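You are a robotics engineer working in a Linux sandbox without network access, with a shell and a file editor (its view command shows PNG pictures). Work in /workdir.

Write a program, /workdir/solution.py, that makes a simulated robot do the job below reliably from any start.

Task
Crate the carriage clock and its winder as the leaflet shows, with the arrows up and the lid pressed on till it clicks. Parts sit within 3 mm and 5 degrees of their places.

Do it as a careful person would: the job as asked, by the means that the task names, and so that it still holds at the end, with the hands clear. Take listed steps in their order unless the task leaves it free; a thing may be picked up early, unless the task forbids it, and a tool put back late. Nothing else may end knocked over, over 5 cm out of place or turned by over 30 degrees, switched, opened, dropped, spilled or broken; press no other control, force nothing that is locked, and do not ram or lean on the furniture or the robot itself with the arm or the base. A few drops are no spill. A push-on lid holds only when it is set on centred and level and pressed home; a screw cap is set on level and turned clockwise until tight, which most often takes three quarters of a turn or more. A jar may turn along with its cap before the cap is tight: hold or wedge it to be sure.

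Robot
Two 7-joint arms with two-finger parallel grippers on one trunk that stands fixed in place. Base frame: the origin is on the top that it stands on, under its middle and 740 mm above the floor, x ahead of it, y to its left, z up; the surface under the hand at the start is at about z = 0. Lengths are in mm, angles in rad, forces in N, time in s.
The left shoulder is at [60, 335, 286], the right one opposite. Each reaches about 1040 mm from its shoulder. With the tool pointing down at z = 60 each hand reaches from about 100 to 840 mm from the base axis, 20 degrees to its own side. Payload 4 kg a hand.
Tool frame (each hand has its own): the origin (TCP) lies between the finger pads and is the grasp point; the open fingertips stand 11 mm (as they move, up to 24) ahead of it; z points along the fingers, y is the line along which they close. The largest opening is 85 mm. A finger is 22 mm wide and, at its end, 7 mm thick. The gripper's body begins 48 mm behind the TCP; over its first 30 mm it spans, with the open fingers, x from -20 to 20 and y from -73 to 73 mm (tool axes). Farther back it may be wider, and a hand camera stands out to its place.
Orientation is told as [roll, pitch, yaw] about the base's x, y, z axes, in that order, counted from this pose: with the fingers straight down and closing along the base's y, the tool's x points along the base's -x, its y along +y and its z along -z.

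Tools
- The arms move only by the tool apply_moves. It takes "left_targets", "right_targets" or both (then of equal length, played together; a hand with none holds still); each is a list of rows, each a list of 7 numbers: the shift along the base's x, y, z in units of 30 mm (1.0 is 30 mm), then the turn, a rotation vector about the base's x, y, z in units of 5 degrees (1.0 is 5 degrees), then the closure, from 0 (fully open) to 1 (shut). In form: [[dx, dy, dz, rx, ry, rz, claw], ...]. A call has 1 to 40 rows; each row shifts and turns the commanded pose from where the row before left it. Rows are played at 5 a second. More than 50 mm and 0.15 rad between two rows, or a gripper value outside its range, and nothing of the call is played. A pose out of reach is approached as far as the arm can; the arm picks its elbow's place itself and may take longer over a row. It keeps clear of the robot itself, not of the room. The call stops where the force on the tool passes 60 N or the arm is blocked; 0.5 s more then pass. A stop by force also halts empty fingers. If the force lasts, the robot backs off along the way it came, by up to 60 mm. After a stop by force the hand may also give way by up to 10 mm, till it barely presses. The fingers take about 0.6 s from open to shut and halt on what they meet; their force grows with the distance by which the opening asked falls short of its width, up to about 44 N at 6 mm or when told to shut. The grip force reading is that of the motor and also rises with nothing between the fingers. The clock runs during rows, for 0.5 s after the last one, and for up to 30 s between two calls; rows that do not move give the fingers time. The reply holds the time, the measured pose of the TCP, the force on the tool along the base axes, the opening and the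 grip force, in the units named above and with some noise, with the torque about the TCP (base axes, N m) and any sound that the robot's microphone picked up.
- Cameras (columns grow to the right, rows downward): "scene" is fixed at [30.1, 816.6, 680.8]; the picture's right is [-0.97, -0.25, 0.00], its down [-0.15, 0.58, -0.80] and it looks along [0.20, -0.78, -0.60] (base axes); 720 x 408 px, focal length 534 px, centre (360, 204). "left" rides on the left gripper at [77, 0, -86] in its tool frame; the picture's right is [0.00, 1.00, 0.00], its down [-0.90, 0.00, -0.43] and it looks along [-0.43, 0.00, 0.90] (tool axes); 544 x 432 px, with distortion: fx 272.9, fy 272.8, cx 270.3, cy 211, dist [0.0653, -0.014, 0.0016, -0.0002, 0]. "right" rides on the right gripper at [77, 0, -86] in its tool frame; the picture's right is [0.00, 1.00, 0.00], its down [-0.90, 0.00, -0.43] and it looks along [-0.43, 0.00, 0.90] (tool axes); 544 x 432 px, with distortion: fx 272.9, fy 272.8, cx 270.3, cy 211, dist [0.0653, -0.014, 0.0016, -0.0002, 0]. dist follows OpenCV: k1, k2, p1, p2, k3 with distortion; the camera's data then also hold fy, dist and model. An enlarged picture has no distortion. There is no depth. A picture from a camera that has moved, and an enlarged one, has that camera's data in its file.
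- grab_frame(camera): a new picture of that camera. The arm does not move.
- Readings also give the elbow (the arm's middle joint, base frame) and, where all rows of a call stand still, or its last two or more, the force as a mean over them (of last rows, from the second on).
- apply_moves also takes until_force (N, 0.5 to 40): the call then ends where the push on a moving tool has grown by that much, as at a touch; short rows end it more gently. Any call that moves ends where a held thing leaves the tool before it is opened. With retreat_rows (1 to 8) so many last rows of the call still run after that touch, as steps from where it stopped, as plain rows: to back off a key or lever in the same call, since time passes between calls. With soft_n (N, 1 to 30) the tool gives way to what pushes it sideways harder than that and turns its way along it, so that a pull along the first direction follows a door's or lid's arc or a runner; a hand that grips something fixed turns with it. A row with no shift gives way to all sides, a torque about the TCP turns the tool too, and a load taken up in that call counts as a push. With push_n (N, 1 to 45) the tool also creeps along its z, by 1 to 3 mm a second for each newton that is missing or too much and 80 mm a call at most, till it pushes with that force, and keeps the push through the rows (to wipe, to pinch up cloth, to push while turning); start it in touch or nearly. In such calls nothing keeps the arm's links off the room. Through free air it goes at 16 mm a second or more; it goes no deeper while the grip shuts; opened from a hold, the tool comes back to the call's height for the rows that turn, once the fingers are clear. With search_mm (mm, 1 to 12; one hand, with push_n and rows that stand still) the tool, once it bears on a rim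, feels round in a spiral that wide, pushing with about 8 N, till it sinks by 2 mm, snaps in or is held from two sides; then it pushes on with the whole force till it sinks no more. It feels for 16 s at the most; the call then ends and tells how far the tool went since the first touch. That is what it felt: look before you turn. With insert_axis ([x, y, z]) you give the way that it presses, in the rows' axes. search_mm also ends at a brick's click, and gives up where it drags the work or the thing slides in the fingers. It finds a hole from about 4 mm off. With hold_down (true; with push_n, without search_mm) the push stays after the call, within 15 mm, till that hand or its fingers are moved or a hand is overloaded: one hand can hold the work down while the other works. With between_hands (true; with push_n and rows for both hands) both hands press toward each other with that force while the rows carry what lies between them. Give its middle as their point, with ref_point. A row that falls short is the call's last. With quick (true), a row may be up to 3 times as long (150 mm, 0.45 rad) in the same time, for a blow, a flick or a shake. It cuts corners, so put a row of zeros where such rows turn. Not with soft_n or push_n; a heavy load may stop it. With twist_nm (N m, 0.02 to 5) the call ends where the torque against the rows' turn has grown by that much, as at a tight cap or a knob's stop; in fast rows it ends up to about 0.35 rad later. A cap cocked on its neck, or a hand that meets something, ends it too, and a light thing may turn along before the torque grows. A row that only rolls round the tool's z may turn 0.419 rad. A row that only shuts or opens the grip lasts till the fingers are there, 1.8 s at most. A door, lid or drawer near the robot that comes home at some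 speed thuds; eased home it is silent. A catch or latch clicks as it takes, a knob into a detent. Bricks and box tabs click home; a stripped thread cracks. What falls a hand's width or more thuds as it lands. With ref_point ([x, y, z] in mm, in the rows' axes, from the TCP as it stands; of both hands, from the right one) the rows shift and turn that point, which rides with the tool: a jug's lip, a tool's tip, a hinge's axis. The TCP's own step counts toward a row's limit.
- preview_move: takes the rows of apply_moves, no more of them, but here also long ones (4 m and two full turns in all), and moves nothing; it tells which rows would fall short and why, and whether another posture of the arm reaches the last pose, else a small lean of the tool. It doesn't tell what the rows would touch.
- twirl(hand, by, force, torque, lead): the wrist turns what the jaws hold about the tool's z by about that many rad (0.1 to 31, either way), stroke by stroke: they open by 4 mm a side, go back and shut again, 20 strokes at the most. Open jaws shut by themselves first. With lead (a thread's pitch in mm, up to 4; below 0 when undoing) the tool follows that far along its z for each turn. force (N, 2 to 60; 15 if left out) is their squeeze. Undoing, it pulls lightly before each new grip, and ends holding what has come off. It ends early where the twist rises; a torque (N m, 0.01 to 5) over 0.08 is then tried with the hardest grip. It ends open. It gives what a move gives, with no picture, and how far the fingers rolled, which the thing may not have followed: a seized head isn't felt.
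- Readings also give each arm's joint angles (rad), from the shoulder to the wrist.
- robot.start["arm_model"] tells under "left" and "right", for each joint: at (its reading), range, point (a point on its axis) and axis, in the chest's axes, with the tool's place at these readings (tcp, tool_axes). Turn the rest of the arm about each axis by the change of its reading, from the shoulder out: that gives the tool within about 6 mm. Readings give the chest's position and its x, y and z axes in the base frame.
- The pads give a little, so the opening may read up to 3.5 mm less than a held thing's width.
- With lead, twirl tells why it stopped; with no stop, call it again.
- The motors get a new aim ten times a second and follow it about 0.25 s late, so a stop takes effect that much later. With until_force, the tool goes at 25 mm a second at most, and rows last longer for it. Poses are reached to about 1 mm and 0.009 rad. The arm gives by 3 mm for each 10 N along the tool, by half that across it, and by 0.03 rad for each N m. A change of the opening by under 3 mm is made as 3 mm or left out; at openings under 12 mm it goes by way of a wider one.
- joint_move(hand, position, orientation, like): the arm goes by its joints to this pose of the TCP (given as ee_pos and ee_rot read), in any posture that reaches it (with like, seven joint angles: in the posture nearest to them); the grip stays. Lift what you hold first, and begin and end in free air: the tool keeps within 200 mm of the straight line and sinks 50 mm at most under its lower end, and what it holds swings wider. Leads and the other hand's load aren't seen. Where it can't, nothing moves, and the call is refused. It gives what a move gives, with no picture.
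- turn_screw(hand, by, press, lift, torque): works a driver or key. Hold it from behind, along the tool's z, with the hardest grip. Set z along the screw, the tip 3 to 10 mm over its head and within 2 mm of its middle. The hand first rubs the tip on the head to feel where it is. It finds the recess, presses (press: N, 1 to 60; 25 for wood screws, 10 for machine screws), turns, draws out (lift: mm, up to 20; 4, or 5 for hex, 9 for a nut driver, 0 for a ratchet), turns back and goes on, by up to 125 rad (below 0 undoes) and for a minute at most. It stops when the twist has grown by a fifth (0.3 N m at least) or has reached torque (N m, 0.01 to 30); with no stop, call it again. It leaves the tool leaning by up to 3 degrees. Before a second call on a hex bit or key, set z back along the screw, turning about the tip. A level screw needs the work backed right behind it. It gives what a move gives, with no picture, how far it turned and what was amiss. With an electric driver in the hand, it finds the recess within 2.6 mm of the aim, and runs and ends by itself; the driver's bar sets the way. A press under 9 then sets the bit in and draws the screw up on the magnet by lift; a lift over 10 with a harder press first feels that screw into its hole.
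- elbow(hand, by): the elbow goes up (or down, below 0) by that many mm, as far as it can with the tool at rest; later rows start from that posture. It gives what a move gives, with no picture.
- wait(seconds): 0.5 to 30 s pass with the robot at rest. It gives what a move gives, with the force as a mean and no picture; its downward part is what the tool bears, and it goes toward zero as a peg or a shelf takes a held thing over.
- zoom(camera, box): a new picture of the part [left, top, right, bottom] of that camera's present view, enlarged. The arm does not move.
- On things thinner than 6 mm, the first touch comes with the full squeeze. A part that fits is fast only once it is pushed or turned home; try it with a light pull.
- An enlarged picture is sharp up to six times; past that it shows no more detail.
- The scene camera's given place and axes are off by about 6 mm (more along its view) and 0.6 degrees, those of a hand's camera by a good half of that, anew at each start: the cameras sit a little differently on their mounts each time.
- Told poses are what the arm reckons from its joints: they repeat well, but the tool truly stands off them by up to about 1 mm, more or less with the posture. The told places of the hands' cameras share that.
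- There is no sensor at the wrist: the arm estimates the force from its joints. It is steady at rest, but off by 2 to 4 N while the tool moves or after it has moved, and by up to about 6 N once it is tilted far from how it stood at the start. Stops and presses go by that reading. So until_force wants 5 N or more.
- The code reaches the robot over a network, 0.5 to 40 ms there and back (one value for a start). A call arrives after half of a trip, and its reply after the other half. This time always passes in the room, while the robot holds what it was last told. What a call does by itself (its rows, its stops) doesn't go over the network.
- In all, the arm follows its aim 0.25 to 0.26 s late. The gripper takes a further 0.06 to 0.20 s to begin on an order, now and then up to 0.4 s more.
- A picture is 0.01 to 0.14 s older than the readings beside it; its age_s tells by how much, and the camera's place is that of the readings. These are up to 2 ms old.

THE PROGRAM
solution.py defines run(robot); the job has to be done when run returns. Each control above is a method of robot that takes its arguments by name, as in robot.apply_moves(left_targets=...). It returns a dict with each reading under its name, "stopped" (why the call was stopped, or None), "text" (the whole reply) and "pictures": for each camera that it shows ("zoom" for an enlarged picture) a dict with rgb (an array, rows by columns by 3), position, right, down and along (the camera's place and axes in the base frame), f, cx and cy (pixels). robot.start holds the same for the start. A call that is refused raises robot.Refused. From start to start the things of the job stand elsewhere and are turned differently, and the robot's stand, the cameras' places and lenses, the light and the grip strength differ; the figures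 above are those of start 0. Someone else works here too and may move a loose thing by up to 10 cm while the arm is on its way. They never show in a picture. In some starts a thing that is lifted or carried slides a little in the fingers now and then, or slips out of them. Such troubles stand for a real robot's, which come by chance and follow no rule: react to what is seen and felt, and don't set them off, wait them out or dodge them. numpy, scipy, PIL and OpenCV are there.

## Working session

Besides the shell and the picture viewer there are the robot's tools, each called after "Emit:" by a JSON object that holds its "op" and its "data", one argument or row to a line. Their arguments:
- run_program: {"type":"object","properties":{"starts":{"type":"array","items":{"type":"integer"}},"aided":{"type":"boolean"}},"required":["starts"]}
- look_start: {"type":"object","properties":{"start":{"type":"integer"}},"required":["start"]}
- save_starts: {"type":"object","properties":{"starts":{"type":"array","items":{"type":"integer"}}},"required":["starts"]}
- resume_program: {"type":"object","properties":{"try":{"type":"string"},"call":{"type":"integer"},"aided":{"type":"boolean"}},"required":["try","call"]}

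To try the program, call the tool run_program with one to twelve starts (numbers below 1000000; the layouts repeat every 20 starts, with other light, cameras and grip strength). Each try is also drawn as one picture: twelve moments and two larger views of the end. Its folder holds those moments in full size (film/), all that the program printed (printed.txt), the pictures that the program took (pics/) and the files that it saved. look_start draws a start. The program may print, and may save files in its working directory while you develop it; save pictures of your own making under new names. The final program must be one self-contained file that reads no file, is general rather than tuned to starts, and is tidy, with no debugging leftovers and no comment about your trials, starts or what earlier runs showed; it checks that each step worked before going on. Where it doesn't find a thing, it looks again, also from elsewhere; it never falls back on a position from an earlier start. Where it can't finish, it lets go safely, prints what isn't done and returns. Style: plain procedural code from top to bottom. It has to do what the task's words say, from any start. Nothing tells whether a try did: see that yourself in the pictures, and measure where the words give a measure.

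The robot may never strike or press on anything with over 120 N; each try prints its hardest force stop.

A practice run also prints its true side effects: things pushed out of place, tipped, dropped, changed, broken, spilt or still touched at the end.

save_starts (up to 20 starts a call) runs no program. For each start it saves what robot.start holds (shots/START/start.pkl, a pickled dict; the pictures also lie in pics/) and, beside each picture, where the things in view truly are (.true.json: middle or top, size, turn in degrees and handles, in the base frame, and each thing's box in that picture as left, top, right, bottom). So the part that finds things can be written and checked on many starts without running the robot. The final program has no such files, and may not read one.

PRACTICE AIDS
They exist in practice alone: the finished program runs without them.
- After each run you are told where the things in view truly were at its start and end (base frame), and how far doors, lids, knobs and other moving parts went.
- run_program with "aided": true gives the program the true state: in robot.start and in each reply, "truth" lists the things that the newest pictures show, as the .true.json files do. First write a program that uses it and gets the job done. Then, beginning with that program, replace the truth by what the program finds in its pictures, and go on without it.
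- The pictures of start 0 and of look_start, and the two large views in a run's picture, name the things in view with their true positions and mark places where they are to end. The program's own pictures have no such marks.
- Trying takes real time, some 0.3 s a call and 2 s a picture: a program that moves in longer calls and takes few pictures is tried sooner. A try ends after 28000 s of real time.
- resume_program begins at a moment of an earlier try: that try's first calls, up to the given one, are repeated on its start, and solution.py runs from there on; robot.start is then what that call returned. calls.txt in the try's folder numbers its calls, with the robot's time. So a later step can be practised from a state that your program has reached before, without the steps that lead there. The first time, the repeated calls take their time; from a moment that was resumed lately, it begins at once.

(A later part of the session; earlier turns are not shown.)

```bash
cd /workdir; cat dev/d_arm.py dev/e_edges.py
```

```text
# ---------------------------------------------------------------- the arms

HANDS = {'left': 1, 'right': -1}
DOWN = np.diag([-1.0, 1.0, -1.0])   # the tool's axes at roll, pitch and yaw of zero
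UPPER_ARM, FOREARM, WRIST = 420.8, 314.3, 309.5
STROKE = 85


def fingertip(opening):
    """How far the fingertips stand ahead of the TCP."""
    return np.sqrt(57.15 ** 2 - (opening / 2 - 5) ** 2) - 32.1


def gripper(opening):
    """The hand as boxes in the tool frame."""
    tip, half = fingertip(opening), opening / 2
    boxes = [span((-20, 20), (-40, 40), (-78, -48)), span((-39, 39), (-42, 42), (-170, -78)),
             span((-58, -28), (-16, 16), (-115, -73)), span((60, 103), (-16, 16), (-119, -75)),
             span((30, 86), (-46, 46), (-168, -132))]
    for s in SIDES:
        boxes += [span((-11, 11), (s * half, s * (half + 7.5)), (tip - 6, tip)),
                  span((-11, 11), (s * half, s * (half + 15)), (tip - 39, tip - 6)),
                  span((-18, 18), (s * half, s * (half + 36)), (tip - 66, tip - 39)),
                  span((-18, 18), (s * 30, s * max(half + 35, 66)), (tip - 106, tip - 60))]
    return placed(pose(), boxes)


def posture(hand, tools):
    """The joint angles that reach tool poses with the elbow up, and their least margin to a joint's end (rad)."""
    side = HANDS[hand]
    reach = tools[:, :3, 3] - WRIST * tools[:, :3, 2] - (60, 330 * side, 286)
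    length = np.linalg.norm(reach, axis=1)
    heading = np.arctan2(reach[:, 1], reach[:, 0])
    bend = np.arccos(np.clip((length ** 2 - UPPER_ARM ** 2 - FOREARM ** 2) / (2 * UPPER_ARM * FOREARM), -1, 1))
    lean = np.arccos(reach[:, 2] / length) - np.arctan2(FOREARM * np.sin(bend), UPPER_ARM + FOREARM * np.cos(bend))
    local = Rotation.from_euler('ZY', np.c_[heading, lean + bend]).inv().as_matrix() @ tools[:, :3, :3]
    swing = np.arctan2(local[:, 1, 2], local[:, 0, 2])
    nod = np.arccos(np.clip(local[:, 2, 2], -1, 1))
    roll = np.arctan2(-local[:, 2, 1], local[:, 2, 0])
    margin = np.min([2 - np.abs(heading), 3 * (2.53 - bend), bend - 0.25, 1.9 - np.abs(swing), 2.04 - nod, nod - 0.05,
                     3.05 - np.abs(roll)], axis=0)
    return np.c_[-side * heading, lean, 0 * lean, bend, side * swing, nod, side * roll], margin


def forward(hand, joints):
    """The tool poses for joint angles, and points along the arm from the shoulder to the hand."""
    side = HANDS[hand]
    angles = joints * (-side, 1, side, 1, side, 1, side) + (0, 0, 0, 0, 0, 0, np.pi)
    upper = Rotation.from_euler('ZYZ', angles[:, :3]).as_matrix()
    fore = upper @ Rotation.from_euler('YZ', angles[:, 3:5]).as_matrix()
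    shoulder = np.tile((60.0, 330 * side, 286), (len(joints), 1))
    elbow = shoulder + UPPER_ARM * upper[:, :, 2]
    wrist = elbow + FOREARM * fore[:, :, 2]
    tools = np.tile(np.eye(4), (len(joints), 1, 1))
    tools[:, :3, :3] = fore @ Rotation.from_euler('YZ', angles[:, 5:]).as_matrix()
    tools[:, :3, 3] = wrist + WRIST * tools[:, :3, 2]
    points = [np.linspace(shoulder, elbow, 7)[3:], np.linspace(elbow, wrist, 7)[1:],
              np.linspace(wrist, wrist + 140 * tools[:, :3, 2], 4)[1:]]
    return tools, np.concatenate(points).transpose(1, 0, 2)


def arm_gaps(points, boxes):
    """For each posture, the gap between the arm's links and the boxes."""
    return distances(points, boxes).min((1, 2)) - 48


def arm_fits(hand, tools, boxes):
    """For each tool pose, whether the arm reaches it with its links clear of the boxes."""
    joints, margin = posture(hand, tools)
    return (margin > 0.15) & (arm_gaps(forward(hand, joints)[1], boxes) > 8)


def other(hand):
    return 'left' if hand == 'right' else 'right'


def arm_boxes(hand):
    """An arm as it stands, for the other one to keep clear of."""
    points = forward(hand, state[hand]['joints'][None])[1][0]
    return np.vstack([placed(pose(), [box(point, (110, 110, 110)) for point in points]),
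                      moved(state[hand]['at'][None], hand_boxes(hand))[0]])


def hand_boxes(hand):
    """The hand with what it holds, in the tool frame."""
    arm = state[hand]
    boxes = gripper(arm['opening'])
    if arm['load']:
        boxes = np.vstack([boxes, placed(arm['grip'], shape_of(arm['load'])['hull'])])
    return boxes


def note(reply):
    """Keeps the readings of a reply."""
    for hand in HANDS:
        arm, axes = state[hand], Rotation.from_euler('xyz', reply[hand + '_ee_rot']).as_matrix() @ DOWN
        arm.update(at=pose(reply[hand + '_ee_pos'], axes), opening=reply[hand + '_opening'],
                   force=np.array(reply[hand + '_contact_force']), joints=np.array(reply[hand + '_joint angles']))
        if arm['load']:
            state['parts'][arm['load']] = arm['at'] @ arm['grip']
    return reply


def play(robot, hand, steps, **options):
    """Plays steps, each a shift and a rotation vector, with the fingers as they were last set."""
    rows = [[*(shift / 30).tolist(), *(np.degrees(rotation) / 5).tolist(), state[hand]['closure']] for shift, rotation in steps]
    return note(robot.apply_moves(**{hand + '_targets': rows}, **options))


def shift_hand(robot, hand, target, step=25, **options):
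    """A straight move by what a hand lacks to a pose, in rows of at most step mm."""
    shift, rotation = difference(state[hand]['at'], target)
    count = min(int(max(np.linalg.norm(shift) / step, np.linalg.norm(rotation) / 0.1)) + 1, 40)
    return play(robot, hand, [(shift / count, rotation / count)] * count, **options)


def steer(robot, hand, target, tip=(0, 0, 0)):
    """Brings a hand to a pose, and a point that it carries closely so.

    The joints ignore very small orders, so each correction ends with a short way down.
    """
    if max(apart(state[hand]['at'], target)) > 5:
        shift_hand(robot, hand, target, step=10)
    for gain in (1, 0.8, 0.6, 0.6):
        shift, rotation = difference(state[hand]['at'], target)
        miss = carry(target, tip) - carry(state[hand]['at'], tip)
        if np.linalg.norm(miss * (1, 1, 0.3)) < 0.3 and np.linalg.norm(rotation) < 0.005:
            break
        play(robot, hand, [(gain * shift + 4 * Z, gain * rotation.clip(-0.08, 0.08)), (0 * Z, 0 * Z), (-4 * Z, 0 * Z)])


def set_fingers(robot, hand, opening):
    closure = float(np.clip(1 - opening / STROKE, 0, 1))
    if closure != state[hand]['closure']:
        state[hand]['closure'] = closure
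        play(robot, hand, [(0 * Z, 0 * Z)])


def raised(frames, height):
    return pose((0, 0, height)) @ frames


def backed(tools, length):
    return tools @ pose((0, 0, -length))


def sweep(hand, start, end):
    """Tool poses and arm points along a move by the joints; None if the robot would take another way."""
    count = int(np.abs(end - start).max() / 0.03) + 2
    tools, points = forward(hand, np.linspace(start, end, count))
    places = tools[:, :3, 3]
    along = unit(places[-1] - places[0])
    astray = (places - places[0]) - np.outer(np.clip((places - places[0]) @ along, 0, None), along)
    if np.linalg.norm(astray, axis=1).max() > 160 or places[:, 2].min() < min(places[0, 2], places[-1, 2]) - 35:
        return None
    return tools, points


def route(hand, end, world, margin):
    """Poses by way of which the joints take a hand to the end, clear of the world; None if none are found."""
    arm, boxes, chance = state[hand], hand_boxes(hand), np.random.default_rng(0)
    ends = np.array([arm['at'], end])
    mixed = arm['joints'] + chance.uniform(-0.4, 1.4, (160, 1)).clip(0, 1) * (posture(hand, ends)[0][1] - arm['joints'])
    mixed[::3, 6] += chance.normal(0, 0.7, len(mixed[::3]))
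    stops = forward(hand, mixed)[0]
    stops[::4, :3, :3] = turn(-0.3 * Y) @ stops[::4, :3, :3]
    stops[:, :3, 3] += chance.normal((-25, 0, 50), 55, (len(stops), 3))
    stops = np.concatenate([ends, *(raised(ends, height) for height in (30, 60, 100, 150)), stops])
    joints, spare = posture(hand, stops)
    joints[0], spare[0] = arm['joints'], 1
    tight = np.array([clearance(ends, boxes, world), arm_gaps(forward(hand, joints[:2])[1], world)]) - 1.5

    def clear(tools, points):
        away = np.linalg.norm(tools[:, None, :3, 3] - ends[:, :3, 3], axis=2)
        needed = np.min(tight[:, None] + np.maximum(away - 10, 0) / 15, axis=2).clip(None, margin)
        return (clearance(tools, boxes, world) >= needed[0]) & (arm_gaps(points, world) >= needed[1])

    usable = (spare > 0.05) & clear(stops, forward(hand, joints)[1])
    costs = np.where(usable & usable[:, None], np.abs(joints - joints[:, None]).max(2) + 0.4, np.inf)
    checked = set()
    while len(checked) < 500:
        lengths, previous = dijkstra(costs, indices=1, return_predecessors=True)
        if np.isinf(lengths[0]):
            break
        path = [0]
        while path[-1] != 1:
            path.append(previous[path[-1]])
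        for a, b in itertools.pairwise(path):
            if (a, b) not in checked:
                checked.add((a, b))
                leg = sweep(hand, joints[a], joints[b])
                if leg is None or not clear(*leg).all():
                    costs[a, b] = costs[b, a] = np.inf
                    break
        else:
            return stops[path[1:]]
    return None


def surroundings(hand):
    return np.vstack([obstacles([state[hand]['load']]), arm_boxes(other(hand))])


def travel(robot, hand, target):
    """Takes a hand to a pose through free air. Returns whether it got there with what it holds."""
    arm = state[hand]
    if max(apart(arm['at'], target)) < 2:
        return True
    for margin in (15, 7):
        corners = route(hand, target, surroundings(hand), margin)
        if corners is not None:
            break
    else:
        return False
    for corner in corners:
        try:
            reply = note(robot.joint_move(
                hand=hand, position=corner[:3, 3].tolist(), like=posture(hand, corner[None])[0][0].tolist(),
                orientation=Rotation.from_matrix(corner[:3, :3] @ DOWN).as_euler('xyz').tolist()))
        except robot.Refused:
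            return False
        if reply['stopped']:
            return False
    return True


def upright(place, yaw, pitch=0):
    """A tool pose with the fingers down."""
    return pose(place, (spin(yaw) @ spin(pitch, Y))[:3, :3] @ DOWN)


def feasible(hand, tools, gap):
    """Those of some tool poses at which hand and arm stand free, with the joint travel to each."""
    world = obstacles([state[hand]['load']])
    tools = tools[arm_fits(hand, tools, world)]
    tools = tools[clearance(tools, hand_boxes(hand), world) > gap] if len(tools) else tools
    return tools, np.abs(posture(hand, tools)[0] - state[hand]['joints']).max(1) if len(tools) else np.zeros(0)


def park(robot, hand):
    """Swings an arm out to its own side, as far as the room allows."""
    roll = np.clip(state[hand]['joints'][6], -2.7, 2.7)
    tools = forward(hand, np.array([(-heading, 0, 0, 1.95, 0, 1.19, roll) for heading in (1.2, 0.9, 0.6, 0.3, 0)]))[0]
    return any(travel(robot, hand, tool) for tool in feasible(hand, tools, 20)[0])


def take_turn(robot, hand):
    """Gets the other arm out of a hand's way."""
    if state['busy'] != hand and park(robot, other(hand)):
        state['busy'] = hand


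def draw_back(robot):
    """Brings both hands out from under the shelf, low enough to pass below its edge."""
    for hand, arm in ((hand, state[hand]) for hand in HANDS):
        place = arm['at'][:3, 3]
        if place[0] > 290:
            for x in (place[0], 270):
                shift_hand(robot, hand, pose((x, place[1], 225), arm['at'][:3, :3]), step=35)


# ---------------------------------------------------------------- measuring poses by their edges

def reach_of(eye, rays, boxes):
    """How many of its own lengths each ray from the eye goes before it enters a box."""
    axes = boxes[:, 6:].reshape(-1, 3, 3)
    origin = np.einsum('bj,bjk->bk', eye - boxes[:, :3], axes)
    rays = (rays @ axes.transpose(1, 0, 2).reshape(3, -1)).reshape(len(rays), len(boxes), 3) + 1e-9
    low, high = ((side * boxes[:, 3:6] - origin) / rays for side in SIDES)
    enters, leaves = np.minimum(low, high).max(2), np.maximum(low, high).min(2)
    return np.where((0 < enters) & (enters < leaves), enters, 1e9).min(1)


def project(view, points):
    """The pixels of points, and their depths."""
    local = carry(inverse(view['at']), points)
    return view['f'] * local[..., :2] / np.maximum(local[..., 2:], 1) + view['centre'], local[..., 2]


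def in_picture(view, pixels, border=4):
    return ((pixels > border) & (pixels < np.array(view['rgb'].shape[1::-1]) - 1 - border)).all(-1)


def has_tint(colours, tint, *lustre):
    red, green, blue = np.moveaxis(np.log(colours + 4), -1, 0)
    return np.all([(low < v) & (v < high) for v, (low, high) in zip((red - green, blue - green, *lustre), tint)], axis=0)


def seen_edges(view, shape, frame, blockers):
    """The points of a shape's edges that a view shows, and the edges' directions, with the shape on their left."""
    edges, eye = shape['edges'], view['at'][:3, 3]
    points, radius = carry(frame, edges[:, :3]), edges[:, 9:]
    one, two = edges[:, 3:6] @ frame[:3, :3].T, edges[:, 6:9] @ frame[:3, :3].T
    along, sight = np.cross(one, two), unit(eye - points)
    facing = np.array([(sight * normal).sum(1) for normal in (one, two)])
    crease = facing.min(0) > 0
    along *= np.sign((np.cross(along, sight) * (one + two)).sum(1, keepdims=True))
    outward = unit(np.cross(along, sight))
    keep = np.where(crease, (facing.min(0) > 0.12) & (radius[:, 0] < 2.5), facing.max(0) > 0.05)
    keep &= in_picture(view, project(view, points)[0])
    own = placed(frame, np.array(shape['solids'])[:, :6])
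    keep[keep] = reach_of(eye, (points + 0.3 * (one + two))[keep] - eye, np.vstack([own, blockers])) > 1
    points += radius * (np.where(crease[:, None], unit(one + two), outward) - one - two)
    return points[keep], along[keep]


def displaced(pivot, change):
    """The motion by a shift and a rotation vector, both given in the pivot's frame."""
    return pivot @ pose(change[:3], turn(change[3:])) @ inverse(pivot)


def edge_profiles(view, points, along, pivot, step, count, tint):
    """Across each edge point: the picture's contrast in steps of so many pixels, and how motions move the point."""
    pixels, depth = project(view, points)
    tangent = unit(project(view, points + along)[0] - pixels)
    normal = tangent[:, ::-1] * (1, -1)
    image = cv2.GaussianBlur(view['rgb'], (0, 0), max(0.6 * step, 0.7))
    line = pixels[:, None] + normal[:, None] * step * np.arange(-count - 1, count + 2)[:, None]
    colours = np.mean([cv2.remap(image, (line + tangent[:, None] * slide).astype(np.float32), None, cv2.INTER_LINEAR,
                                 borderMode=cv2.BORDER_REPLICATE) for slide in (-3, -1.5, 0, 1.5, 3)], axis=0)
    contrast = np.linalg.norm(colours[:, 2:] - colours[:, :-2], axis=2) / (colours.mean((1, 2))[:, None] + 30)
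    if tint is WOOD:        # its edges are faint against the crate, so those of other colours are played down
        contrast *= 0.2 + 0.8 * cv2.blur(has_tint(colours[:, 2:], tint).astype(np.float32), (3, 1), anchor=(0, 0))
    rays = np.c_[normal, -(normal * (pixels - view['centre'])).sum(1) / view['f']] * view['f'] / depth[:, None]
    rays = rays @ view['at'][:3, :3].T @ pivot[:3, :3]
    return contrast, np.c_[rays, np.cross(carry(inverse(pivot), points), rays)] / step


def hunt(contrast, slopes, centre):
    """The change, in units of the expected spread, that lays most edge points on contrast."""
    chance, count = np.random.default_rng(0), contrast.shape[1] // 2
    strength = (contrast / (contrast + 0.15)).astype(np.float32)
    best, scatter = np.zeros(6), np.eye(6)
    for blur in (2.0, 1.2, 0.8, 0.5):
        soft = np.pad(cv2.GaussianBlur(strength, (9, 1), blur), ((0, 0), (1, 1)))
        tries = np.vstack([best, chance.multivariate_normal(best, scatter, 1500)])
        columns = np.clip(np.rint(tries @ slopes.T).astype(int) + count + 1, 0, 2 * count + 2)
        score = soft[np.arange(len(soft)), columns].mean(1) - 0.002 * ((tries + centre) ** 2).sum(1)
        order = np.argsort(-score)
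        best, scatter = tries[order[0]], 0.7 * np.cov(tries[order[:40]].T) + 0.02 * scatter
    return best


def nearest_edges(contrast):
    """For each profile, how many steps away its best edge lies, and how clear that is (0 to 1)."""
    count, rows = contrast.shape[1] // 2, np.arange(len(contrast))
    inner = contrast[:, 1:-1]
    peaks = inner * (inner >= contrast[:, :-2]) * (inner > contrast[:, 2:])
    best = np.argmax(peaks * np.exp(-np.linspace(-1.5, 1.5, 2 * count - 1) ** 2), axis=1)
    before, peak, after = (contrast[rows, best + k] for k in range(3))
    offset = best + 1 - count + np.clip(0.5 * (after - before) / (2 * peak - before - after + 1e-9), -0.5, 0.5)
    return offset, np.clip((peaks[rows, best] - 0.03) / 0.09, 0, 1)


def fit(views, shape, frame, spread, blockers, pivot=None, roam=True):
    """Fits a shape's pose to the edges in some views; unless it may roam, to the nearest edges.

    spread tells how far off the given pose may be, along and about the pivot's axes (mm, degrees).
    Returns the pose, the share of its edge points that the views confirm, and their number.
    """
    pivot = pose(frame[:3, 3]) if pivot is None else pivot
    spread = np.r_[spread[:3], np.radians(spread[3:])]
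    change = np.zeros(6)
    for share in (1, 0.4) * roam + (0, 0, 0):
        motion, found = displaced(pivot, change * spread), []
        for view in views:
            points, along = seen_edges(view, shape, motion @ frame, np.vstack([blockers, view['hand']]))
            if len(points) > 3:
                scale = view['f'] / project(view, points)[1].mean()
                reach = 2.5 * scale * (spread[:3].max() + spread[3:].max() * np.linalg.norm(shape['size']) / 4)
                step = max(share * reach / 30, 0.15 * scale, 0.7)
                contrast, slopes = edge_profiles(view, points, along, motion @ pivot, step, 30 if share else 7, shape.get('tint'))
                found.append((contrast, slopes * spread))
        if not found:
            return frame, 0, 0
        contrast, slopes = (np.vstack(column) for column in zip(*found))
        if share:
            change += share * hunt(contrast, share * slopes, change / share if share == 1 else np.zeros(6))
            continue
        offset, clearness = nearest_edges(contrast)
        update = np.zeros(6)
        for width in (3, 1.5, 1):
            weight = clearness / (1 + ((offset - slopes @ update) / width) ** 2) * min(30 / len(offset), 0.5)
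            update = np.linalg.solve(slopes.T * weight @ slopes + np.eye(6), slopes.T * weight @ offset - change)
        change += update
    support = np.mean(np.minimum(2 * clearness, 1) * (np.abs(offset - slopes @ update) < 2.5))
    return displaced(pivot, change * spread) @ frame, support, len(offset)
```

```bash
cd /workdir; cat dev/ef_find.py dev/f_look.py
```

```text
# ---------------------------------------------------------------- finding things

def clues(view, tint, blockers):
    """A reduced copy of a view with maps of its edges by direction, of a tint, and of the blockers' depths."""
    scale = min((view['at'][2, 3] - 20) / view['f'], 1)
    rgb = cv2.GaussianBlur(cv2.resize(view['rgb'], None, fx=scale, fy=scale, interpolation=cv2.INTER_AREA), (0, 0), 0.7)
    small = dict(view, rgb=rgb, f=view['f'] * scale, centre=(view['centre'] + 0.5) * scale - 0.5)
    down, across = np.gradient(rgb, axis=(0, 1)) / (cv2.blur(rgb.mean(2), (5, 5))[..., None] + 30)
    slopes = [np.linalg.norm(np.cos(a) * down - np.sin(a) * across, axis=2) for a in np.arange(8) * np.pi / 8]
    contrast = np.maximum(slopes - np.roll(slopes, 4, 0) * 1.5, 0)
    small['edges'] = (contrast / (contrast + 0.06)).astype(np.float32)
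    lustre = rgb.mean(2) / (cv2.morphologyEx(cv2.medianBlur(rgb.mean(2), 5), cv2.MORPH_OPEN, np.ones((91, 91))) + 10)
    tinted = cv2.morphologyEx(has_tint(rgb, tint, lustre).astype(np.uint8), cv2.MORPH_OPEN, np.ones((2, 2)))
    small['tinted'] = cv2.morphologyEx(tinted, cv2.MORPH_CLOSE, np.ones((41, 41)))
    rays = rays_of(small, np.mgrid[:rgb.shape[1]:4, :rgb.shape[0]:4].T + 1.5)
    depth = reach_of(view['at'][:3, 3], rays.reshape(-1, 3), np.vstack([blockers, view['hand']]))
    small['depth'] = cv2.erode(depth.reshape(rays.shape[:2]), np.ones((3, 3)))
    return small


def rays_of(view, pixels):
    return np.insert((pixels - view['centre']) / view['f'], 2, 1, axis=-1) @ view['at'][:3, :3].T


def likeness(views, shape, frames, blur):
    """How much better than chance the views show a shape's edges and tint at each of some poses."""
    edges = shape['edges'][np.random.default_rng(0).permutation(len(shape['edges']))[:90]].astype(np.float32)
    total = np.zeros(len(frames))
    for view in views:
        local = (inverse(view['at']) @ frames).astype(np.float32)
        points, one, two = (local[:, :3, :3] @ edges[:, k:k + 3].T for k in (0, 3, 6))
        points += local[:, :3, 3:]
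        facing = np.minimum((points * one).sum(1), (points * two).sum(1)) < 0
        along = local[:, :3, :3] @ np.cross(edges[:, 3:6], edges[:, 6:9]).T
        along = along[:, :2] * points[:, 2:] - points[:, :2] * along[:, 2:]
        direction = np.rint(np.arctan2(along[:, 1], along[:, 0]) * 8 / np.pi).astype(int) % 8
        strength = np.array([cv2.GaussianBlur(cv2.dilate(v, np.ones((2 * int(blur) + 1,) * 2)), (0, 0), blur) for v in view['edges']])
        for spots, weight in ((points, 1), (0.8 * points + 0.2 * local[:, :3, 3:], 0.5)):
            pixels = view['f'] * spots[:, :2] / np.maximum(spots[:, 2:], 1) + view['centre'][:, None] + 0.5
            column, row = (np.clip(pixels[:, k], 0, view['rgb'].shape[1 - k] - 1).astype(int) for k in (0, 1))
            seen = facing & (np.abs(pixels - np.stack([column, row], 1)).max(1) < 1) & (spots[:, 2] > 50)
            seen &= spots[:, 2] < view['depth'][row // 4, column // 4]
            values = strength[direction, row, column] - 0.3 if weight == 1 else view['tinted'][row, column] - 0.6
            total += weight * (values * seen).sum(1) / np.maximum(facing.sum(1), 1)
    return total


def resting(shape, frames):
    """Poses shifted up or down so that the shape rests on the bench, on the mat or on the mat's edge."""
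    share = np.mgrid[-1:1:9j, -1:1:9j, -1:1:9j].reshape(3, -1).T
    share = share[(np.abs(share) == 1).sum(1) > 1] * shape['size'] / 2
    points = (inverse(state['crate']) @ frames if state['crate'] is not None else frames)[:, :3] @ np.insert(share, 3, 1, 1).T
    on_mat = (np.abs(points[:, :2]) < np.array(BOARD[3:5])[:, None]).all(1) | (state['crate'] is None)
    frames = frames.copy()
    frames[:, 2, 3] += (MAT * on_mat - points[:, 2]).max(1)
    return frames


def scatter_over(views, shape, rest, chance):
    """Poses of a shape, lying in a given way, wherever the views show its tint."""
    frames = [np.zeros((0, 4, 4))]
    for view in views:
        pixels = np.argwhere(view['tinted'])[:, ::-1]
        rays, eye = rays_of(view, pixels), view['at'][:3, 3]
        rays = rays[(rays[:, 2] < -0.3) & (eye[2] + view['depth'][tuple(pixels.T[::-1] // 4)] * rays[:, 2] < 45)]
        if len(rays) > 30:
            rays = chance.choice(rays, min(2 * len(rays), 9000))
            seeds = np.tile(rest, (len(rays), 1, 1))
            seeds[:, :3, :3] = turn(np.outer(chance.uniform(0, 2 * np.pi, len(rays)), Z)) @ rest[:3, :3]
            seeds[:, :3, 3] = eye + rays * (MAT + 0.7 * np.abs(rest[2, :3]) @ shape['size'] - eye[2]) / rays[:, 2:]
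            frames.append(resting(shape, seeds))
    return np.concatenate(frames)


def search(views, shape, blockers):
    """The likeliest pose of a loose thing in some views, and its likeness."""
    chance, small = np.random.default_rng(0), [clues(view, shape['tint'], blockers) for view in views]
    shape, found = shape | shape.get('plain', {}), []
    for rest in shape['rests']:
        frames = scatter_over(small, shape, rest, chance)
        if not len(frames):
            return pose(), 0
        for blur, kept, jitter in ((4, 60, 1), (2.5, 30, 0.6), (1.5, 15, 0.3), (1, 5, 0.15), (0.7, 1, 0)):
            best = frames[np.argsort(-likeness(small, shape, frames, blur))[:kept]]
            frames = np.repeat(best, 1200 // kept, 0)
            frames[:, :3, :3] = turn(jitter * chance.normal(0, (0.06, 0.06, 0.13), (len(frames), 3))) @ frames[:, :3, :3]
            frames[:, :2, 3] += jitter * chance.normal(0, 6, (len(frames), 2))
            frames = np.concatenate([best, resting(shape, frames)])
        frame, support, _ = fit(views, shape, best[0], (3, 3, 2, 2, 2, 2), blockers)
        found.append((support, likeness(small, shape, frame[None], 0.7)[0] / len(views), frame))
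    support, score, frame = max(found, key=lambda entry: entry[0] + entry[1])
    return frame, score * (support > 0.6)


# ---------------------------------------------------------------- looking

SURVEY = [(-290, 20), (-60, -110), (290, -60), (0, 90), (-460, 60), (-330, 190), (-260, -160), (440, 0), (160, -160)]


def camera_of(picture):
    return pose(picture['position'], np.c_[picture['right'], picture['down'], picture['along']])


def look(robot, hand, points=None):
    """A picture by a hand's camera, enlarged round some points if any are given."""
    arm = state[hand]
    size = np.array(arm['lens']['rgb'].shape[1::-1])
    low, high = np.zeros(2), size
    if points is not None:
        pixels = project(dict(arm['lens'], at=arm['at'] @ arm['mount']), points)[0].clip(0, size)
        extent = size * np.clip(((np.ptp(pixels, axis=0) + 30) / size).max(), 1 / 6, 1)
        low = np.clip((pixels.min(0) + pixels.max(0) - extent) / 2, 0, size - extent)
        high = low + extent
    picture = robot.zoom(camera=hand, box=np.r_[low, high].astype(int).tolist())['pictures']['zoom']
    return dict(rgb=picture['rgb'].astype(np.float32), at=arm['at'] @ arm['mount'], f=picture['f'],
                centre=np.array([picture['cx'], picture['cy']]), hand=moved(arm['at'][None], gripper(arm['opening']))[0])


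def finger_marks(half):
    """The edges of the open finger pads and of the pale strips beside them, in the tool frame."""
    lines = [((11, 1.45, -25), (11, 1.45, 4), X, -Y, 0, 10), ((11, 6.5, -25), (11, 6.5, -4), X, Y, 0, 8),
             ((11, 2, -26.5), (11, 5.5, -26.5), X, -Z, 0, 5), ((-11, 0, -24), (-11, 0, 3), -X, -Y, 0, 10),
             ((-5, 0, 11), (5, 0, 11), Z, -Y, 0, 5), ((11, 1, 11), (11, 5.5, 11), X, Z, 5, 5)]
    edges = np.array([[*(point + half * Y), *one, *two, radius] for start, end, one, two, radius, count in lines
                      for point in np.linspace(start, end, count)])
    return dict(size=(22, 100, 38), solids=[(0, 0, -300, 1, 1, 1, 0)], edges=np.vstack([edges, edges * ([1, -1, 1] * 3 + [1])]))


def calibrate(robot, hand):
    """Finds how a hand's camera sits on its mount, from where it sees the open fingers. Returns whether it did."""
    arm = state[hand]
    view = dict(look(robot, hand, carry(arm['at'], [(11, 55, -28), (11, -55, -28), (-11, 0, -28), (11, 0, 11)])), hand=NOTHING)
    fits = [fit([view], finger_marks(arm['opening'] / 2), pose(offset * view['at'][:3, 2]) @ arm['at'],
                (3.5, 3.5, 3.5, 0.25, 0.25, 0.25), NOTHING, view['at']) for offset in (0, -4, 4, -8, 8, -12, 12)]
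    tool, support, _ = max(fits, key=lambda result: result[1])
    if support > 0.85:
        arm['mount'] = inverse(tool) @ view['at']
    return support > 0.85


def corners_of(name, frame=None, margin=0):
    size = np.array(shape_of(name)['size']) / 2 + margin
    return carry(state['parts'][name] if frame is None else frame, list(itertools.product(*zip(-size, size))))


def go_and_see(robot, points, distance, toward=Z, without=()):
    """Takes a camera to a plain view of some points, from a given side if it can. Returns the hand, or None."""
    middle, blockers, options = points.mean(0), things(without), []
    for hand in HANDS:
        tools = np.array([upright((0, 0, 0), yaw, pitch) for yaw in range(0, 360, 15) for pitch in (35, 20, 0, -15, -30)])
        cameras = tools @ state[hand]['mount']
        sights = cameras[:, :3, :3] @ unit(np.array([0, -0.25, 1]))
        tools[:, :3, 3] = middle - distance * sights - cameras[:, :3, 3]
        for tool, way in zip(*feasible(hand, tools, 20)):
            eye = (tool @ state[hand]['mount'])[:3, 3]
            hidden = np.mean(reach_of(eye, points - eye, blockers) < 0.97)
            astray = np.linalg.norm(unit(eye - middle) - toward)
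            options.append((0.6 * way + 4 * astray + 3 * hidden + (hand != state['busy']), hand, tool))
    for _, hand, tool in sorted(options, key=lambda option: option[0])[:6]:
        take_turn(robot, hand)
        if travel(robot, hand, tool):
            return hand
    return None


def find_crate(robot):
    """Looks for the crate base, measures it from close by and enters the racked parts. Returns whether it did."""
    shape = shape_of('base')
    for y in (0, -300, 300, -550, 550, -150, 150):
        hand = go_and_see(robot, np.array([(300.0, y, DECK)]), 430)
        frame, score = search([look(robot, hand)], shape, ROBOT) if hand else (None, 0)
        if score > 0.4:
            set_crate(frame)
            hand = go_and_see(robot, corners_of('base')[1::2], 260, without=['base'])
            if hand:
                view = look(robot, hand, corners_of('base', margin=10))
                frame, support, _ = fit([view], shape, state['parts']['base'], (4, 4, 0.7, 0.15, 0.15, 1.5), NOTHING)
                if support > 0.7:
                    set_crate(frame)
                    return True
            state.update(crate=None, parts={})
    return False


def set_crate(base):
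    crate = pose((*base[:2, 3], 0)) @ spin(yaw_of(base) % 180 - 180)
    state.update(crate=crate, leaflet=placed(crate @ LEAFLET, [box((0, 0, 0), (600, 12, 300))]))
    state['parts'] = {name: crate @ rack for name, (*_, rack) in PARTS.items() if rack is not None}
    state['parts']['base'] = crate @ PARTS['base'][1]


def find_leaflet(views):
    """Narrows the room kept for the leaflet down to where the views show it."""
    shape, small = KINDS['leaflet'], [clues(view, GREY, NOTHING) for view in views]
    frames = np.array([state['crate'] @ pose((x, y, 0)) @ LEAFLET for x in range(-160, 160, 4) for y in range(-12, 13, 4)])
    frame, support, _ = fit(views, shape, frames[np.argmax(likeness(small, shape, frames, 2))], (4, 4, 1, 1, 0.2, 1), NOTHING)
    if support > 0.5:
        state['leaflet'] = placed(frame, [box((0, 0, 0), (430, 12, 300))])


def survey(robot, names, around=None):
    """Looks over the bench, nearest places first, till some loose things have been seen. Returns the views."""
    spots = [carry(state['crate'], (x, y, 30)) for x, y in SURVEY]
    if around is not None:
        spots = [np.r_[around[:2], 30]] + sorted(spots, key=lambda spot: np.linalg.norm(spot - around))
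    best, views = dict.fromkeys(names, 0.15), []
    for name in names:
        state['parts'].pop(name, None)
    while spots and min(best.values()) < 0.4:
        hand = go_and_see(robot, spots.pop(0)[None], 400)
        if hand is None:
            continue
        views.append(look(robot, hand))
        for name in [name for name in names if best[name] < 0.4]:
            frame, score = search(views[-1:], shape_of(name), things([name]))
            if score > best[name]:
                best[name], state['parts'][name] = score, frame
                if score < 0.4:
                    spots.insert(0, frame[:3, 3])
    return views


def refit(views, name, spread, pivot=None, shape=None):
    """Corrects a part's pose from some views, by a long way only on better evidence. Returns whether they show it."""
    best, start = 0.68, state['parts'][name]
    for wide, doubt in ((0, 0), (1, 0.02), (2, 0.04), (3.5, 0.06)):
        if best < 0.98 - 2 * doubt:
            frame, support, count = fit(views, shape or shape_of(name), start, wide * np.array(spread) if wide else [0.6] * 6,
                                        things([name]), pivot, roam=wide > 0)
            if support - doubt > best and count > 20:
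                best, state['parts'][name] = support - doubt, frame
    return best > 0.68


def right_way_round(views, name, frame):
    """Of the poses that look alike but for a part's mark, the one that shows it; None if none does."""
    shape, blockers, found = shape_of(name), things([name]), []
    for twin in shape['twins']:
        turned, body, _ = fit(views, shape, frame @ twin, (1.5, 1.5, 1.5, 0.7, 0.7, 0.7), blockers)
        facing = [view for view in views if unit(view['at'][:3, 3] - turned[:3, 3]) @ turned[:3, 2] > 0.45]
        _, mark, count = fit(facing, shape['mark'], turned, (0.4, 0.4, 0.4, 0.3, 0.3, 0.3), blockers)
        found.append((body * mark * min(count / 40, 1), turned))
    support, frame = max(found, key=lambda entry: entry[0])
    return frame if support > 0.6 else None


def inspect(robot, name, loose):
    """Measures a part from two or more sides: a loose one wherever it lies in view, else close to its last pose.

    Returns whether it is now known.
    """
    shape, frame, views = shape_of(name), state['parts'][name], []
    level = unit(frame[:3, :3].T[np.argsort(np.abs(frame[2, :3]) - 0.2 * np.array([1, 0, 2]))[:2]] * (1, 1, 0))
    for side in (level[0], -level[0], level[1], -level[1]) if loose else (level[1], level[0] - level[1], -level[0] - level[1]):
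        hand = go_and_see(robot, corners_of(name)[1::2], 150 + max(shape['size']), unit(Z + 0.7 * side), [name])
        if hand:
            views.append(look(robot, hand, corners_of(name, margin=25)))
        if len(views) > 1 and not loose:
            return refit(views, name, (3, 3, 4, 3, 3, 3))
        if len(views) > 1:
            frame, score = search(views, shape, things([name]))
            if score < 0.25:
                return False
            frame = right_way_round(views, name, frame) if 'mark' in shape else frame
            if frame is not None:
                state['parts'][name] = frame
                return True
    return False


def locate(robot, name, loose):
    """Finds a part afresh, beginning where it was. Returns whether it did."""
    if not loose and inspect(robot, name, False):
        return True
    around = state['parts'].get(name, state['crate'])[:3, 3]
    for _ in range(3):
        if name in state['parts'] and inspect(robot, name, True):
            return True
        survey(robot, [name], around)
    return False


def begin(robot):
    state.clear()
    state.update(crate=None, parts={}, busy=None, **{hand: dict(load=None, closure=0.0) for hand in HANDS})
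    note(robot.start)
    for hand in HANDS:
        picture = robot.start['pictures'][hand]
        state[hand].update(mount=inverse(state[hand]['at']) @ camera_of(picture),
                           lens=dict(rgb=picture['rgb'], f=picture['f'], centre=np.array([picture['cx'], picture['cy']])))
```

```bash
cd /workdir; cat dev/g_plan.py dev/h_work.py
```

```text
# ---------------------------------------------------------------- choosing a grasp

@functools.cache
def grasps(kind, askew):
    """Ways to hold a part, grouped by width: the tool's poses in the part's frame and what each costs."""
    shape, groups, found = KINDS[kind], {}, []
    for rank, (axis, width, point) in enumerate(shape['holds']):
        for angle, flip in itertools.product(range(-180, 180, 15), SIDES):
            ahead = turn(np.radians(angle) * axis) @ np.cross(axis, Y if axis[0] else X)
            tool = pose(point - ahead * (fingertip(width) - 10), np.c_[np.cross(flip * axis, ahead), flip * axis, ahead])
            groups.setdefault(width, []).append((tool, 0.15 * rank))
    for width, group in groups.items():
        tools, costs = (np.array(column) for column in zip(*group))
        clear = clearance(tools, gripper(width + 4), placed(pose(), shape['hull'])) > 1
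        found.append((width, tools[clear] @ spin(askew, X), costs[clear]))
    return found


def slant(tools):
    return np.degrees(np.arccos(np.clip(-tools[..., 2, 2], -1, 1)))


def choices(name, start, goals, steepest=55, askew=0):
    """Ways to take a part from a pose to one of some goals, best first, as (hand, grasp, width, opening, goal)."""
    world, around, found = obstacles([name]), obstacles([name], floor=False), []
    goals, depth, short = np.reshape(goals, (-1, 4, 4)), shape_of(name)['depth'], shape_of(name).get('short', 0)
    for (width, tools, costs), hand in itertools.product(grasps(PARTS[name][0], askew), HANDS):
        keep = (slant(start @ tools) < 58) & (slant(goals[:, None] @ tools) < steepest).any(0)
        for back, up in ((0, 0), (55, 0), (0, 45)):
            keep[keep] = arm_fits(hand, raised(backed(start @ tools[keep], back), up), world)
        keep[keep] = clearance(start @ tools[keep], gripper(width), world, 2) > 1
        tools, costs, picks = tools[keep], costs[keep], start @ tools[keep]
        openings = np.minimum(width + np.array([22, 14, 8 + abs(askew) / 2]), STROKE)
        room = np.array([np.min([clearance(backed(picks, back), gripper(opening), around, 8) for back in (0, 25, 55)], axis=0)
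                         for opening in openings])
        crowding = (8 - room) / 4 + [[0], [0.4], [0.7]] + 100 * (room < 2)
        joints, margin = posture(hand, picks)
        costs = costs + crowding.min(0) + slant(picks) / 25 + 3 * np.maximum(0.5 - margin, 0) + 0.5 * (hand != state['busy'])
        costs += 0.1 * np.abs(joints[:, 6] - state[hand]['joints'][6])

        puts = raised(goals[:, None] @ tools, short)
        keep = (costs < 100) & (slant(puts) < steepest)
        for back, up in ((0, 0), (45, 0), (0, depth - short + 25)):
            keep[keep] = arm_fits(hand, raised(backed(puts[keep], back), up), world)
        for back in (0, 20, 45):
            keep[keep] = clearance(backed(puts[keep], back), gripper(width + 8), world, 2) > 1
        (ends, margin), (goal, tool) = posture(hand, puts[keep]), np.nonzero(keep)
        totals = costs[tool] + slant(puts[keep]) / 10 + 3 * np.maximum(0.5 - margin, 0) + 0.1 * np.abs(ends - joints[tool]).max(1)
        totals += 8 * np.maximum(puts[keep][:, 2, 0], 0) * (width < 30)       # the camera would look down on it end on
        found += [(total, hand, tools[t], width, openings[crowding[:, t].argmin()], goals[g]) for total, g, t in zip(totals, goal, tool)]
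    return [entry[1:] for entry in sorted(found, key=lambda entry: entry[0])]


def free_spots(name, attitude):
    """Poses in which a part could be set down on the roomiest places of the mat."""
    places = carry(state['crate'], [(x, y, 60) for x in range(-380, 400, 20) for y in range(-100, 120, 20)])
    room = distances(places, things([name])).min(1) - np.linalg.norm(shape_of(name)['size'][:2]) / 2
    merit = np.where(room > 15, room.clip(0, 45) - 0.03 * np.linalg.norm(places - state['crate'][:3, 3], axis=1), -np.inf)
    spots = []
    while len(spots) < 24 and merit.max() > -np.inf:
        place = places[merit.argmax()]
        spots += [pose(place) @ spin(yaw) @ attitude for yaw in range(0, 360, 45)]
        merit[np.linalg.norm(places - place, axis=1) < 150] = -np.inf
    return resting(shape_of(name), np.reshape(spots, (-1, 4, 4)))


def plan(name):
    """The ways to put a part in its place and True; failing those, ways to a better starting point and False."""
    shape, here = shape_of(name), state['parts'][name]
    stands = shape['rests'][0] is UPRIGHT[0]
    goals = state['crate'] @ PARTS[name][1] @ np.array(shape['alike'])
    standing = free_spots(name, pose()) if stands else []
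    for askew in (0, 12, -12):
        found = choices(name, here, goals, 33 if stands else 55, askew)
        if found:
            return found, True
        found = choices(name, here, standing, askew=askew)
        if found:
            return found, False
    axis = np.argmax(np.abs(here[2, :3]))
    level = pose(axes=Rotation.align_vectors([Z], [np.eye(3)[axis] * np.sign(here[2, axis])])[0].as_matrix())
    return choices(name, here, [spot for spot in free_spots(name, level) if choices(name, spot, standing)]), False


# ---------------------------------------------------------------- taking and placing

PROBES = [(r * np.cos(a), r * np.sin(a), 0) for r, count in ((0.6, 4), (1.2, 8)) for a in np.arange(count) * 2 * np.pi / count]
ATTEMPTS = 8
STILL = (0 * Z, 0 * Z)


def see_part(robot, hand, name):
    """Corrects the pose of a part that lies before a hand. Returns whether it is seen there."""
    return refit([look(robot, hand, corners_of(name, margin=20))], name, (2, 2, 1, 1, 1, 2.5))


def see_site(robot, hand, name):
    """The crate's frame as the parts that a part goes into show it to this hand; None if they don't."""
    _, place, mates, _ = PARTS[name]
    shape = {key: np.array([(*carry(PARTS[mate][1], row[:3]), *row[3:]) for mate in mates for row in shape_of(mate)[key]])
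             for key in ('solids', 'edges')}
    mouth = raised(state['crate'] @ place, shape_of(name)['depth'])
    around = corners_of(name, mouth, 12)[::2] + 12 * Z
    views = [look(robot, hand, points) for points in (np.vstack([corners_of(mate) for mate in mates]), around[:2], around[2:])]
    frame, support, _ = fit(views, dict(shape, size=(60, 60, 60)), state['crate'], (2, 2, 0.7, 0.25, 0.25, 1),
                            things(mates), pose(around.mean(0)))
    return frame if support > 0.6 else None


def see_load(robot, hand):
    """Measures how a part sits in the fingers, and notes if it has left them. Returns whether it is seen there."""
    arm, name = state[hand], state[hand]['load']
    if name is None:
        return False
    shape, spread = shape_of(name), (1.5, 0.7, 2.5, 1, 2, 1)
    if 'soft' not in shape and arm['opening'] < STROKE * (1 - arm['closure']) + 1.5:
        arm['load'] = None
        return False
    views = [look(robot, hand, corners_of(name, margin=10))]
    if 'thin' in shape:     # it is seen edge on, and its lower corner shows only from close by
        ends, spread = corners_of(name)[::2], (2, 0.2, 3.5, 0.2, 2.5, 0.2)
        views.append(look(robot, hand, ends[np.argsort(project(views[0], ends)[0][:, 1])[:2]]))
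    if 'soft' in shape:     # it shrinks toward the middle of the fingers
        shrink, solids = np.abs(arm['grip'][1, :3]).round() * (1 - arm['opening'] / arm['width']), np.array(shape['solids'])
        solids[:, :6] -= np.c_[(solids[:, :3] - inverse(arm['grip'])[:3, 3]) * shrink, solids[:, 3:6] * shrink]
        shape = shape | model(shape['size'], solids)
    seen = refit(views, name, spread, arm['at'], shape)
    arm['grip'] = inverse(arm['at']) @ state['parts'][name]
    if 'soft' in shape and not seen:    # foam gives way to the fingers, so only the camera can tell
        arm['load'] = None
    return seen


def squeeze(robot, hand, name):
    """Shuts the fingers on a part, lightly if it is of foam."""
    arm, frame = state[hand], state['parts'][name]
    set_fingers(robot, hand, max(arm['width'] - (4.5 if 'soft' in shape_of(name) else 10), 0))
    arm.update(load=name, grip=inverse(arm['at']) @ frame)


def let_go(robot, hand):
    """Opens the fingers a little and draws them back."""
    arm = state[hand]
    arm['load'] = None
    set_fingers(robot, hand, min(arm['width'] + 8, STROKE))
    shift_hand(robot, hand, backed(arm['at'], 45), step=12)


def lower(robot, hand, height, step, force):
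    """Lowers what is held till its middle is at a height or it meets something."""
    arm = state[hand]
    shift_hand(robot, hand, raised(arm['at'], height - state['parts'][arm['load']][2, 3]), step=step, until_force=force)


def pick(robot, name, hand, grasp, width):
    """Takes a part that lies before the open fingers and lifts it. Returns whether it is held."""
    arm, tool = state[hand], state['parts'][name] @ grasp
    arm['width'] = width
    steer(robot, hand, backed(tool, 32))
    if (not see_part(robot, hand, name) or apart(tool, state['parts'][name] @ grasp)[0] > 3
            or shift_hand(robot, hand, tool, step=4, until_force=12)['stopped']):
        shift_hand(robot, hand, backed(tool, 55))
        return False
    rest = state['parts'][name]
    squeeze(robot, hand, name)
    arm['grip'][1] = inverse(grasp)[1]      # the pads centre it and turn it their way
    arm['grip'][:3, :3] = inverse(grasp)[:3, :3]
    if abs(arm['opening'] - width) < 7:
        shift_hand(robot, hand, raised(tool, 45), step=8)
        if see_load(robot, hand):
            return True
        if arm['load']:
            lower(robot, hand, rest[2, 3], 4, 8)
    let_go(robot, hand)
    state['parts'][name] = rest
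    return False


def bring(robot, hand, frame):
    """Carries what is held to a pose. Returns whether it is there and seen in the fingers."""
    arm = state[hand]
    for _ in range(3):
        there = arm['load'] and travel(robot, hand, frame @ inverse(arm['grip']))
        if see_load(robot, hand) and there:
            return True
    return False


def set_down(robot, hand, goal):
    """Sets what is held down on a spot, if it is still held, and lets go."""
    arm = state[hand]
    if bring(robot, hand, raised(goal, 35)):
        steer(robot, hand, raised(goal, 24) @ inverse(arm['grip']))
    if arm['load']:
        lower(robot, hand, goal[2, 3] + 6, 4, 8)
        lower(robot, hand, goal[2, 3] - 2, 1, 8)
    let_go(robot, hand)


def sinks_to(robot, hand, goal, height, slack):
    """Lowers what is held to a height over its place. Returns whether it is seen there, not caught or tipped."""
    name = state[hand]['load']
    lower(robot, hand, goal[2, 3] + height, 1, 8)
    return see_load(robot, hand) and (corners_of(name) - corners_of(name, goal))[::2, 2].max() < height + slack


def slides_in(robot, hand, goal):
    """Lowers what is held into its place in stages. Returns whether it went in."""
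    name = state[hand]['load']
    depth, short = shape_of(name)['depth'], shape_of(name).get('short', 0)
    if not all(sinks_to(robot, hand, goal, depth - way, 0.5 + way / 4 + depth / 30) for way in (6, 12) if way <= depth):
        return False
    if depth > 12:
        lower(robot, hand, goal[2, 3] + short, 3, 14)
    return state['parts'][name][2, 3] < goal[2, 3] + short + 4 + depth / 20


def drops_on(robot, hand, goal):
    """Loosens the fingers round the cap, which is too narrow while it is squeezed. Returns whether it drops home."""
    arm, name = state[hand], state[hand]['load']
    lower(robot, hand, goal[2, 3] + shape_of(name)['depth'] - 1.5, 1, 8)
    arm['load'], above = None, state['parts'][name]
    set_fingers(robot, hand, arm['width'] + 4)
    play(robot, hand, [STILL])
    view, state['parts'][name] = look(robot, hand, corners_of(name, margin=20)), goal
    if refit([view], name, (1, 1, 1, 1, 1, 1)) and state['parts'][name][2, 3] < goal[2, 3] + 2.5:
        return True
    state['parts'][name] = above
    refit([view], name, (1, 1, 2.5, 4, 3, 1))
    squeeze(robot, hand, name)
    return False


def clicks_home(robot, hand, goal):
    """Sets the lid on and presses it down. Returns whether it was heard to catch or withstands a light pull."""
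    arm = state[hand]
    if not sinks_to(robot, hand, goal, 2, 3.5):
        return False
    free = arm['force'][2]
    for force in (25, 42):
        text = play(robot, hand, [STILL] * 10, push_n=force)['text']
        if any('heard' in line and ('snap' in line or 'click' in line) for line in text.splitlines()):
            return True
    play(robot, hand, [(Z, 0 * Z)] * 4)
    for _ in range(20):
        if arm['force'][2] < free - 5 or state['parts'][arm['load']][2, 3] > goal[2, 3] + 7:
            break
        play(robot, hand, [(1.5 * Z, 0 * Z)])
    fast = arm['force'][2] < free - 5
    if fast:
        lower(robot, hand, goal[2, 3] - 3, 1, 15)
    return fast


def insert(robot, hand, place):
    """Lines what is held up with its place and puts it in, feeling round if it catches. Returns whether it is in."""
    arm, name = state[hand], state[hand]['load']
    depth, foot = shape_of(name)['depth'], -Z * shape_of(name)['size'][2] / 2
    goes_in = {'foam cap': drops_on, 'lid': clicks_home}.get(name, slides_in)
    offset = bias = np.zeros(3)
    for probe in PROBES:
        goal = pose(offset) @ place
        steer(robot, hand, raised(goal, depth + 3 + depth / 20) @ inverse(arm['grip']), carry(arm['grip'], foot))
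        if goes_in(robot, hand, goal):
            return True
        lean = state['parts'][name][:3, 2] * (1, 1, 0)      # it tips away from an edge that it has caught on
        if np.linalg.norm(lean) * shape_of(name)['size'][0] > 2.5:
            offset = bias = bias + 0.6 * unit(lean)
        else:
            offset = bias + place[:3, :3] @ probe
        shift_hand(robot, hand, raised(arm['at'], max(goal[2, 3] + depth + 12 - state['parts'][name][2, 3], 12)), step=8)
        if not see_load(robot, hand):
            break
    return False


def pressed_down(robot, hand, name, place):
    """Presses on a panel's top edge with the shut fingertips. Returns whether they find it at its seat."""
    arm, top = state[hand], placed(place, shape_of(name)['hull'])
    set_fingers(robot, hand, 0)
    for force in (8, 20):
        gap = clearance(arm['at'][None], gripper(0), top, 100)[0]
        touched = shift_hand(robot, hand, raised(arm['at'], -gap - 3 - force / 2), step=2, until_force=force)['stopped']
        gap = clearance(arm['at'][None], gripper(0), top, 100)[0]
        if gap < 2.5:
            break
    shift_hand(robot, hand, raised(arm['at'], 25))
    return bool(touched) and -4 < gap < 2.5


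def in_place(name, site):
    """Whether a part sits where the leaflet wants it."""
    goals = site @ PARTS[name][1] @ np.array(shape_of(name)['alike'])
    shift = state['parts'][name][:3, 3] - goals[0, :3, 3]
    return np.linalg.norm(shift) < 3 and shift[2] < 2 and min(apart(goal, state['parts'][name])[1] for goal in goals) < 4.5


def check(robot, hand, name, site, place):
    """Checks a part that has just been let go in its place. Returns 'placed', 'again' or 'lost'."""
    state['parts'][name] = place
    if 'thin' in shape_of(name):
        return 'placed' if pressed_down(robot, hand, name, place) else 'lost'
    if see_part(robot, hand, name) and in_place(name, site) or name == 'lid':
        return 'placed'
    if not inspect(robot, name, loose=False):
        return 'lost'
    return 'placed' if in_place(name, site) else 'again'


def move_part(robot, name, skip):
    """One attempt at taking a part to its place or to a better starting point, leaving out some of the best grasps.

    Returns 'placed', 'again' (its pose is known), 'lost' (it has to be looked for) or 'stuck'.
    """
    options, final = plan(name)
    here = state['parts'][name]
    for hand, grasp, width, opening, goal in (options[skip:] + options[:skip])[:24:3]:
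        take_turn(robot, hand)
        set_fingers(robot, hand, opening)
        hover = raised(goal, shape_of(name)['depth'] + 18)
        site = see_site(robot, hand, name) if final and travel(robot, hand, hover @ grasp) else None
        if (site is not None or not final) and travel(robot, hand, backed(here @ grasp, 55)):
            break
    else:
        return 'stuck'
    if not see_part(robot, hand, name):
        return 'lost'
    if max(apart(here, state['parts'][name])) > 6:
        return 'again'
    here = state['parts'][name]
    if not pick(robot, name, hand, grasp, width):
        return 'lost'
    if final:
        place = site @ inverse(state['crate']) @ goal
        if bring(robot, hand, hover) and insert(robot, hand, place):
            let_go(robot, hand)
            return check(robot, hand, name, site, place)
    set_down(robot, hand, here if final else goal)
    return 'lost'


def install(robot, name):
    """Puts a part in its place. Returns whether it is there."""
    loose = PARTS[name][3] is None
    outcome = 'lost' if loose else 'again'
    for attempt in range(ATTEMPTS):
        if outcome in ('lost', 'stuck') and not locate(robot, name, loose):
            return False
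        outcome = move_part(robot, name, skip=max(attempt - 2, 0))
        if outcome == 'placed':
            return True
    return False


def run(robot):
    begin(robot)
    draw_back(robot)
    for hand in HANDS:
        calibrate(robot, hand)
    todo = list(PARTS)[1:]
    if find_crate(robot):
        find_leaflet(survey(robot, [name for name in todo if name not in state['parts']]))
        while todo and install(robot, todo[0]):
            todo.pop(0)
    for hand in HANDS:
        park(robot, hand)
    print('Not done, not in place: ' + ', '.join(todo) if todo else 'The clock is crated and the lid is on.')
```

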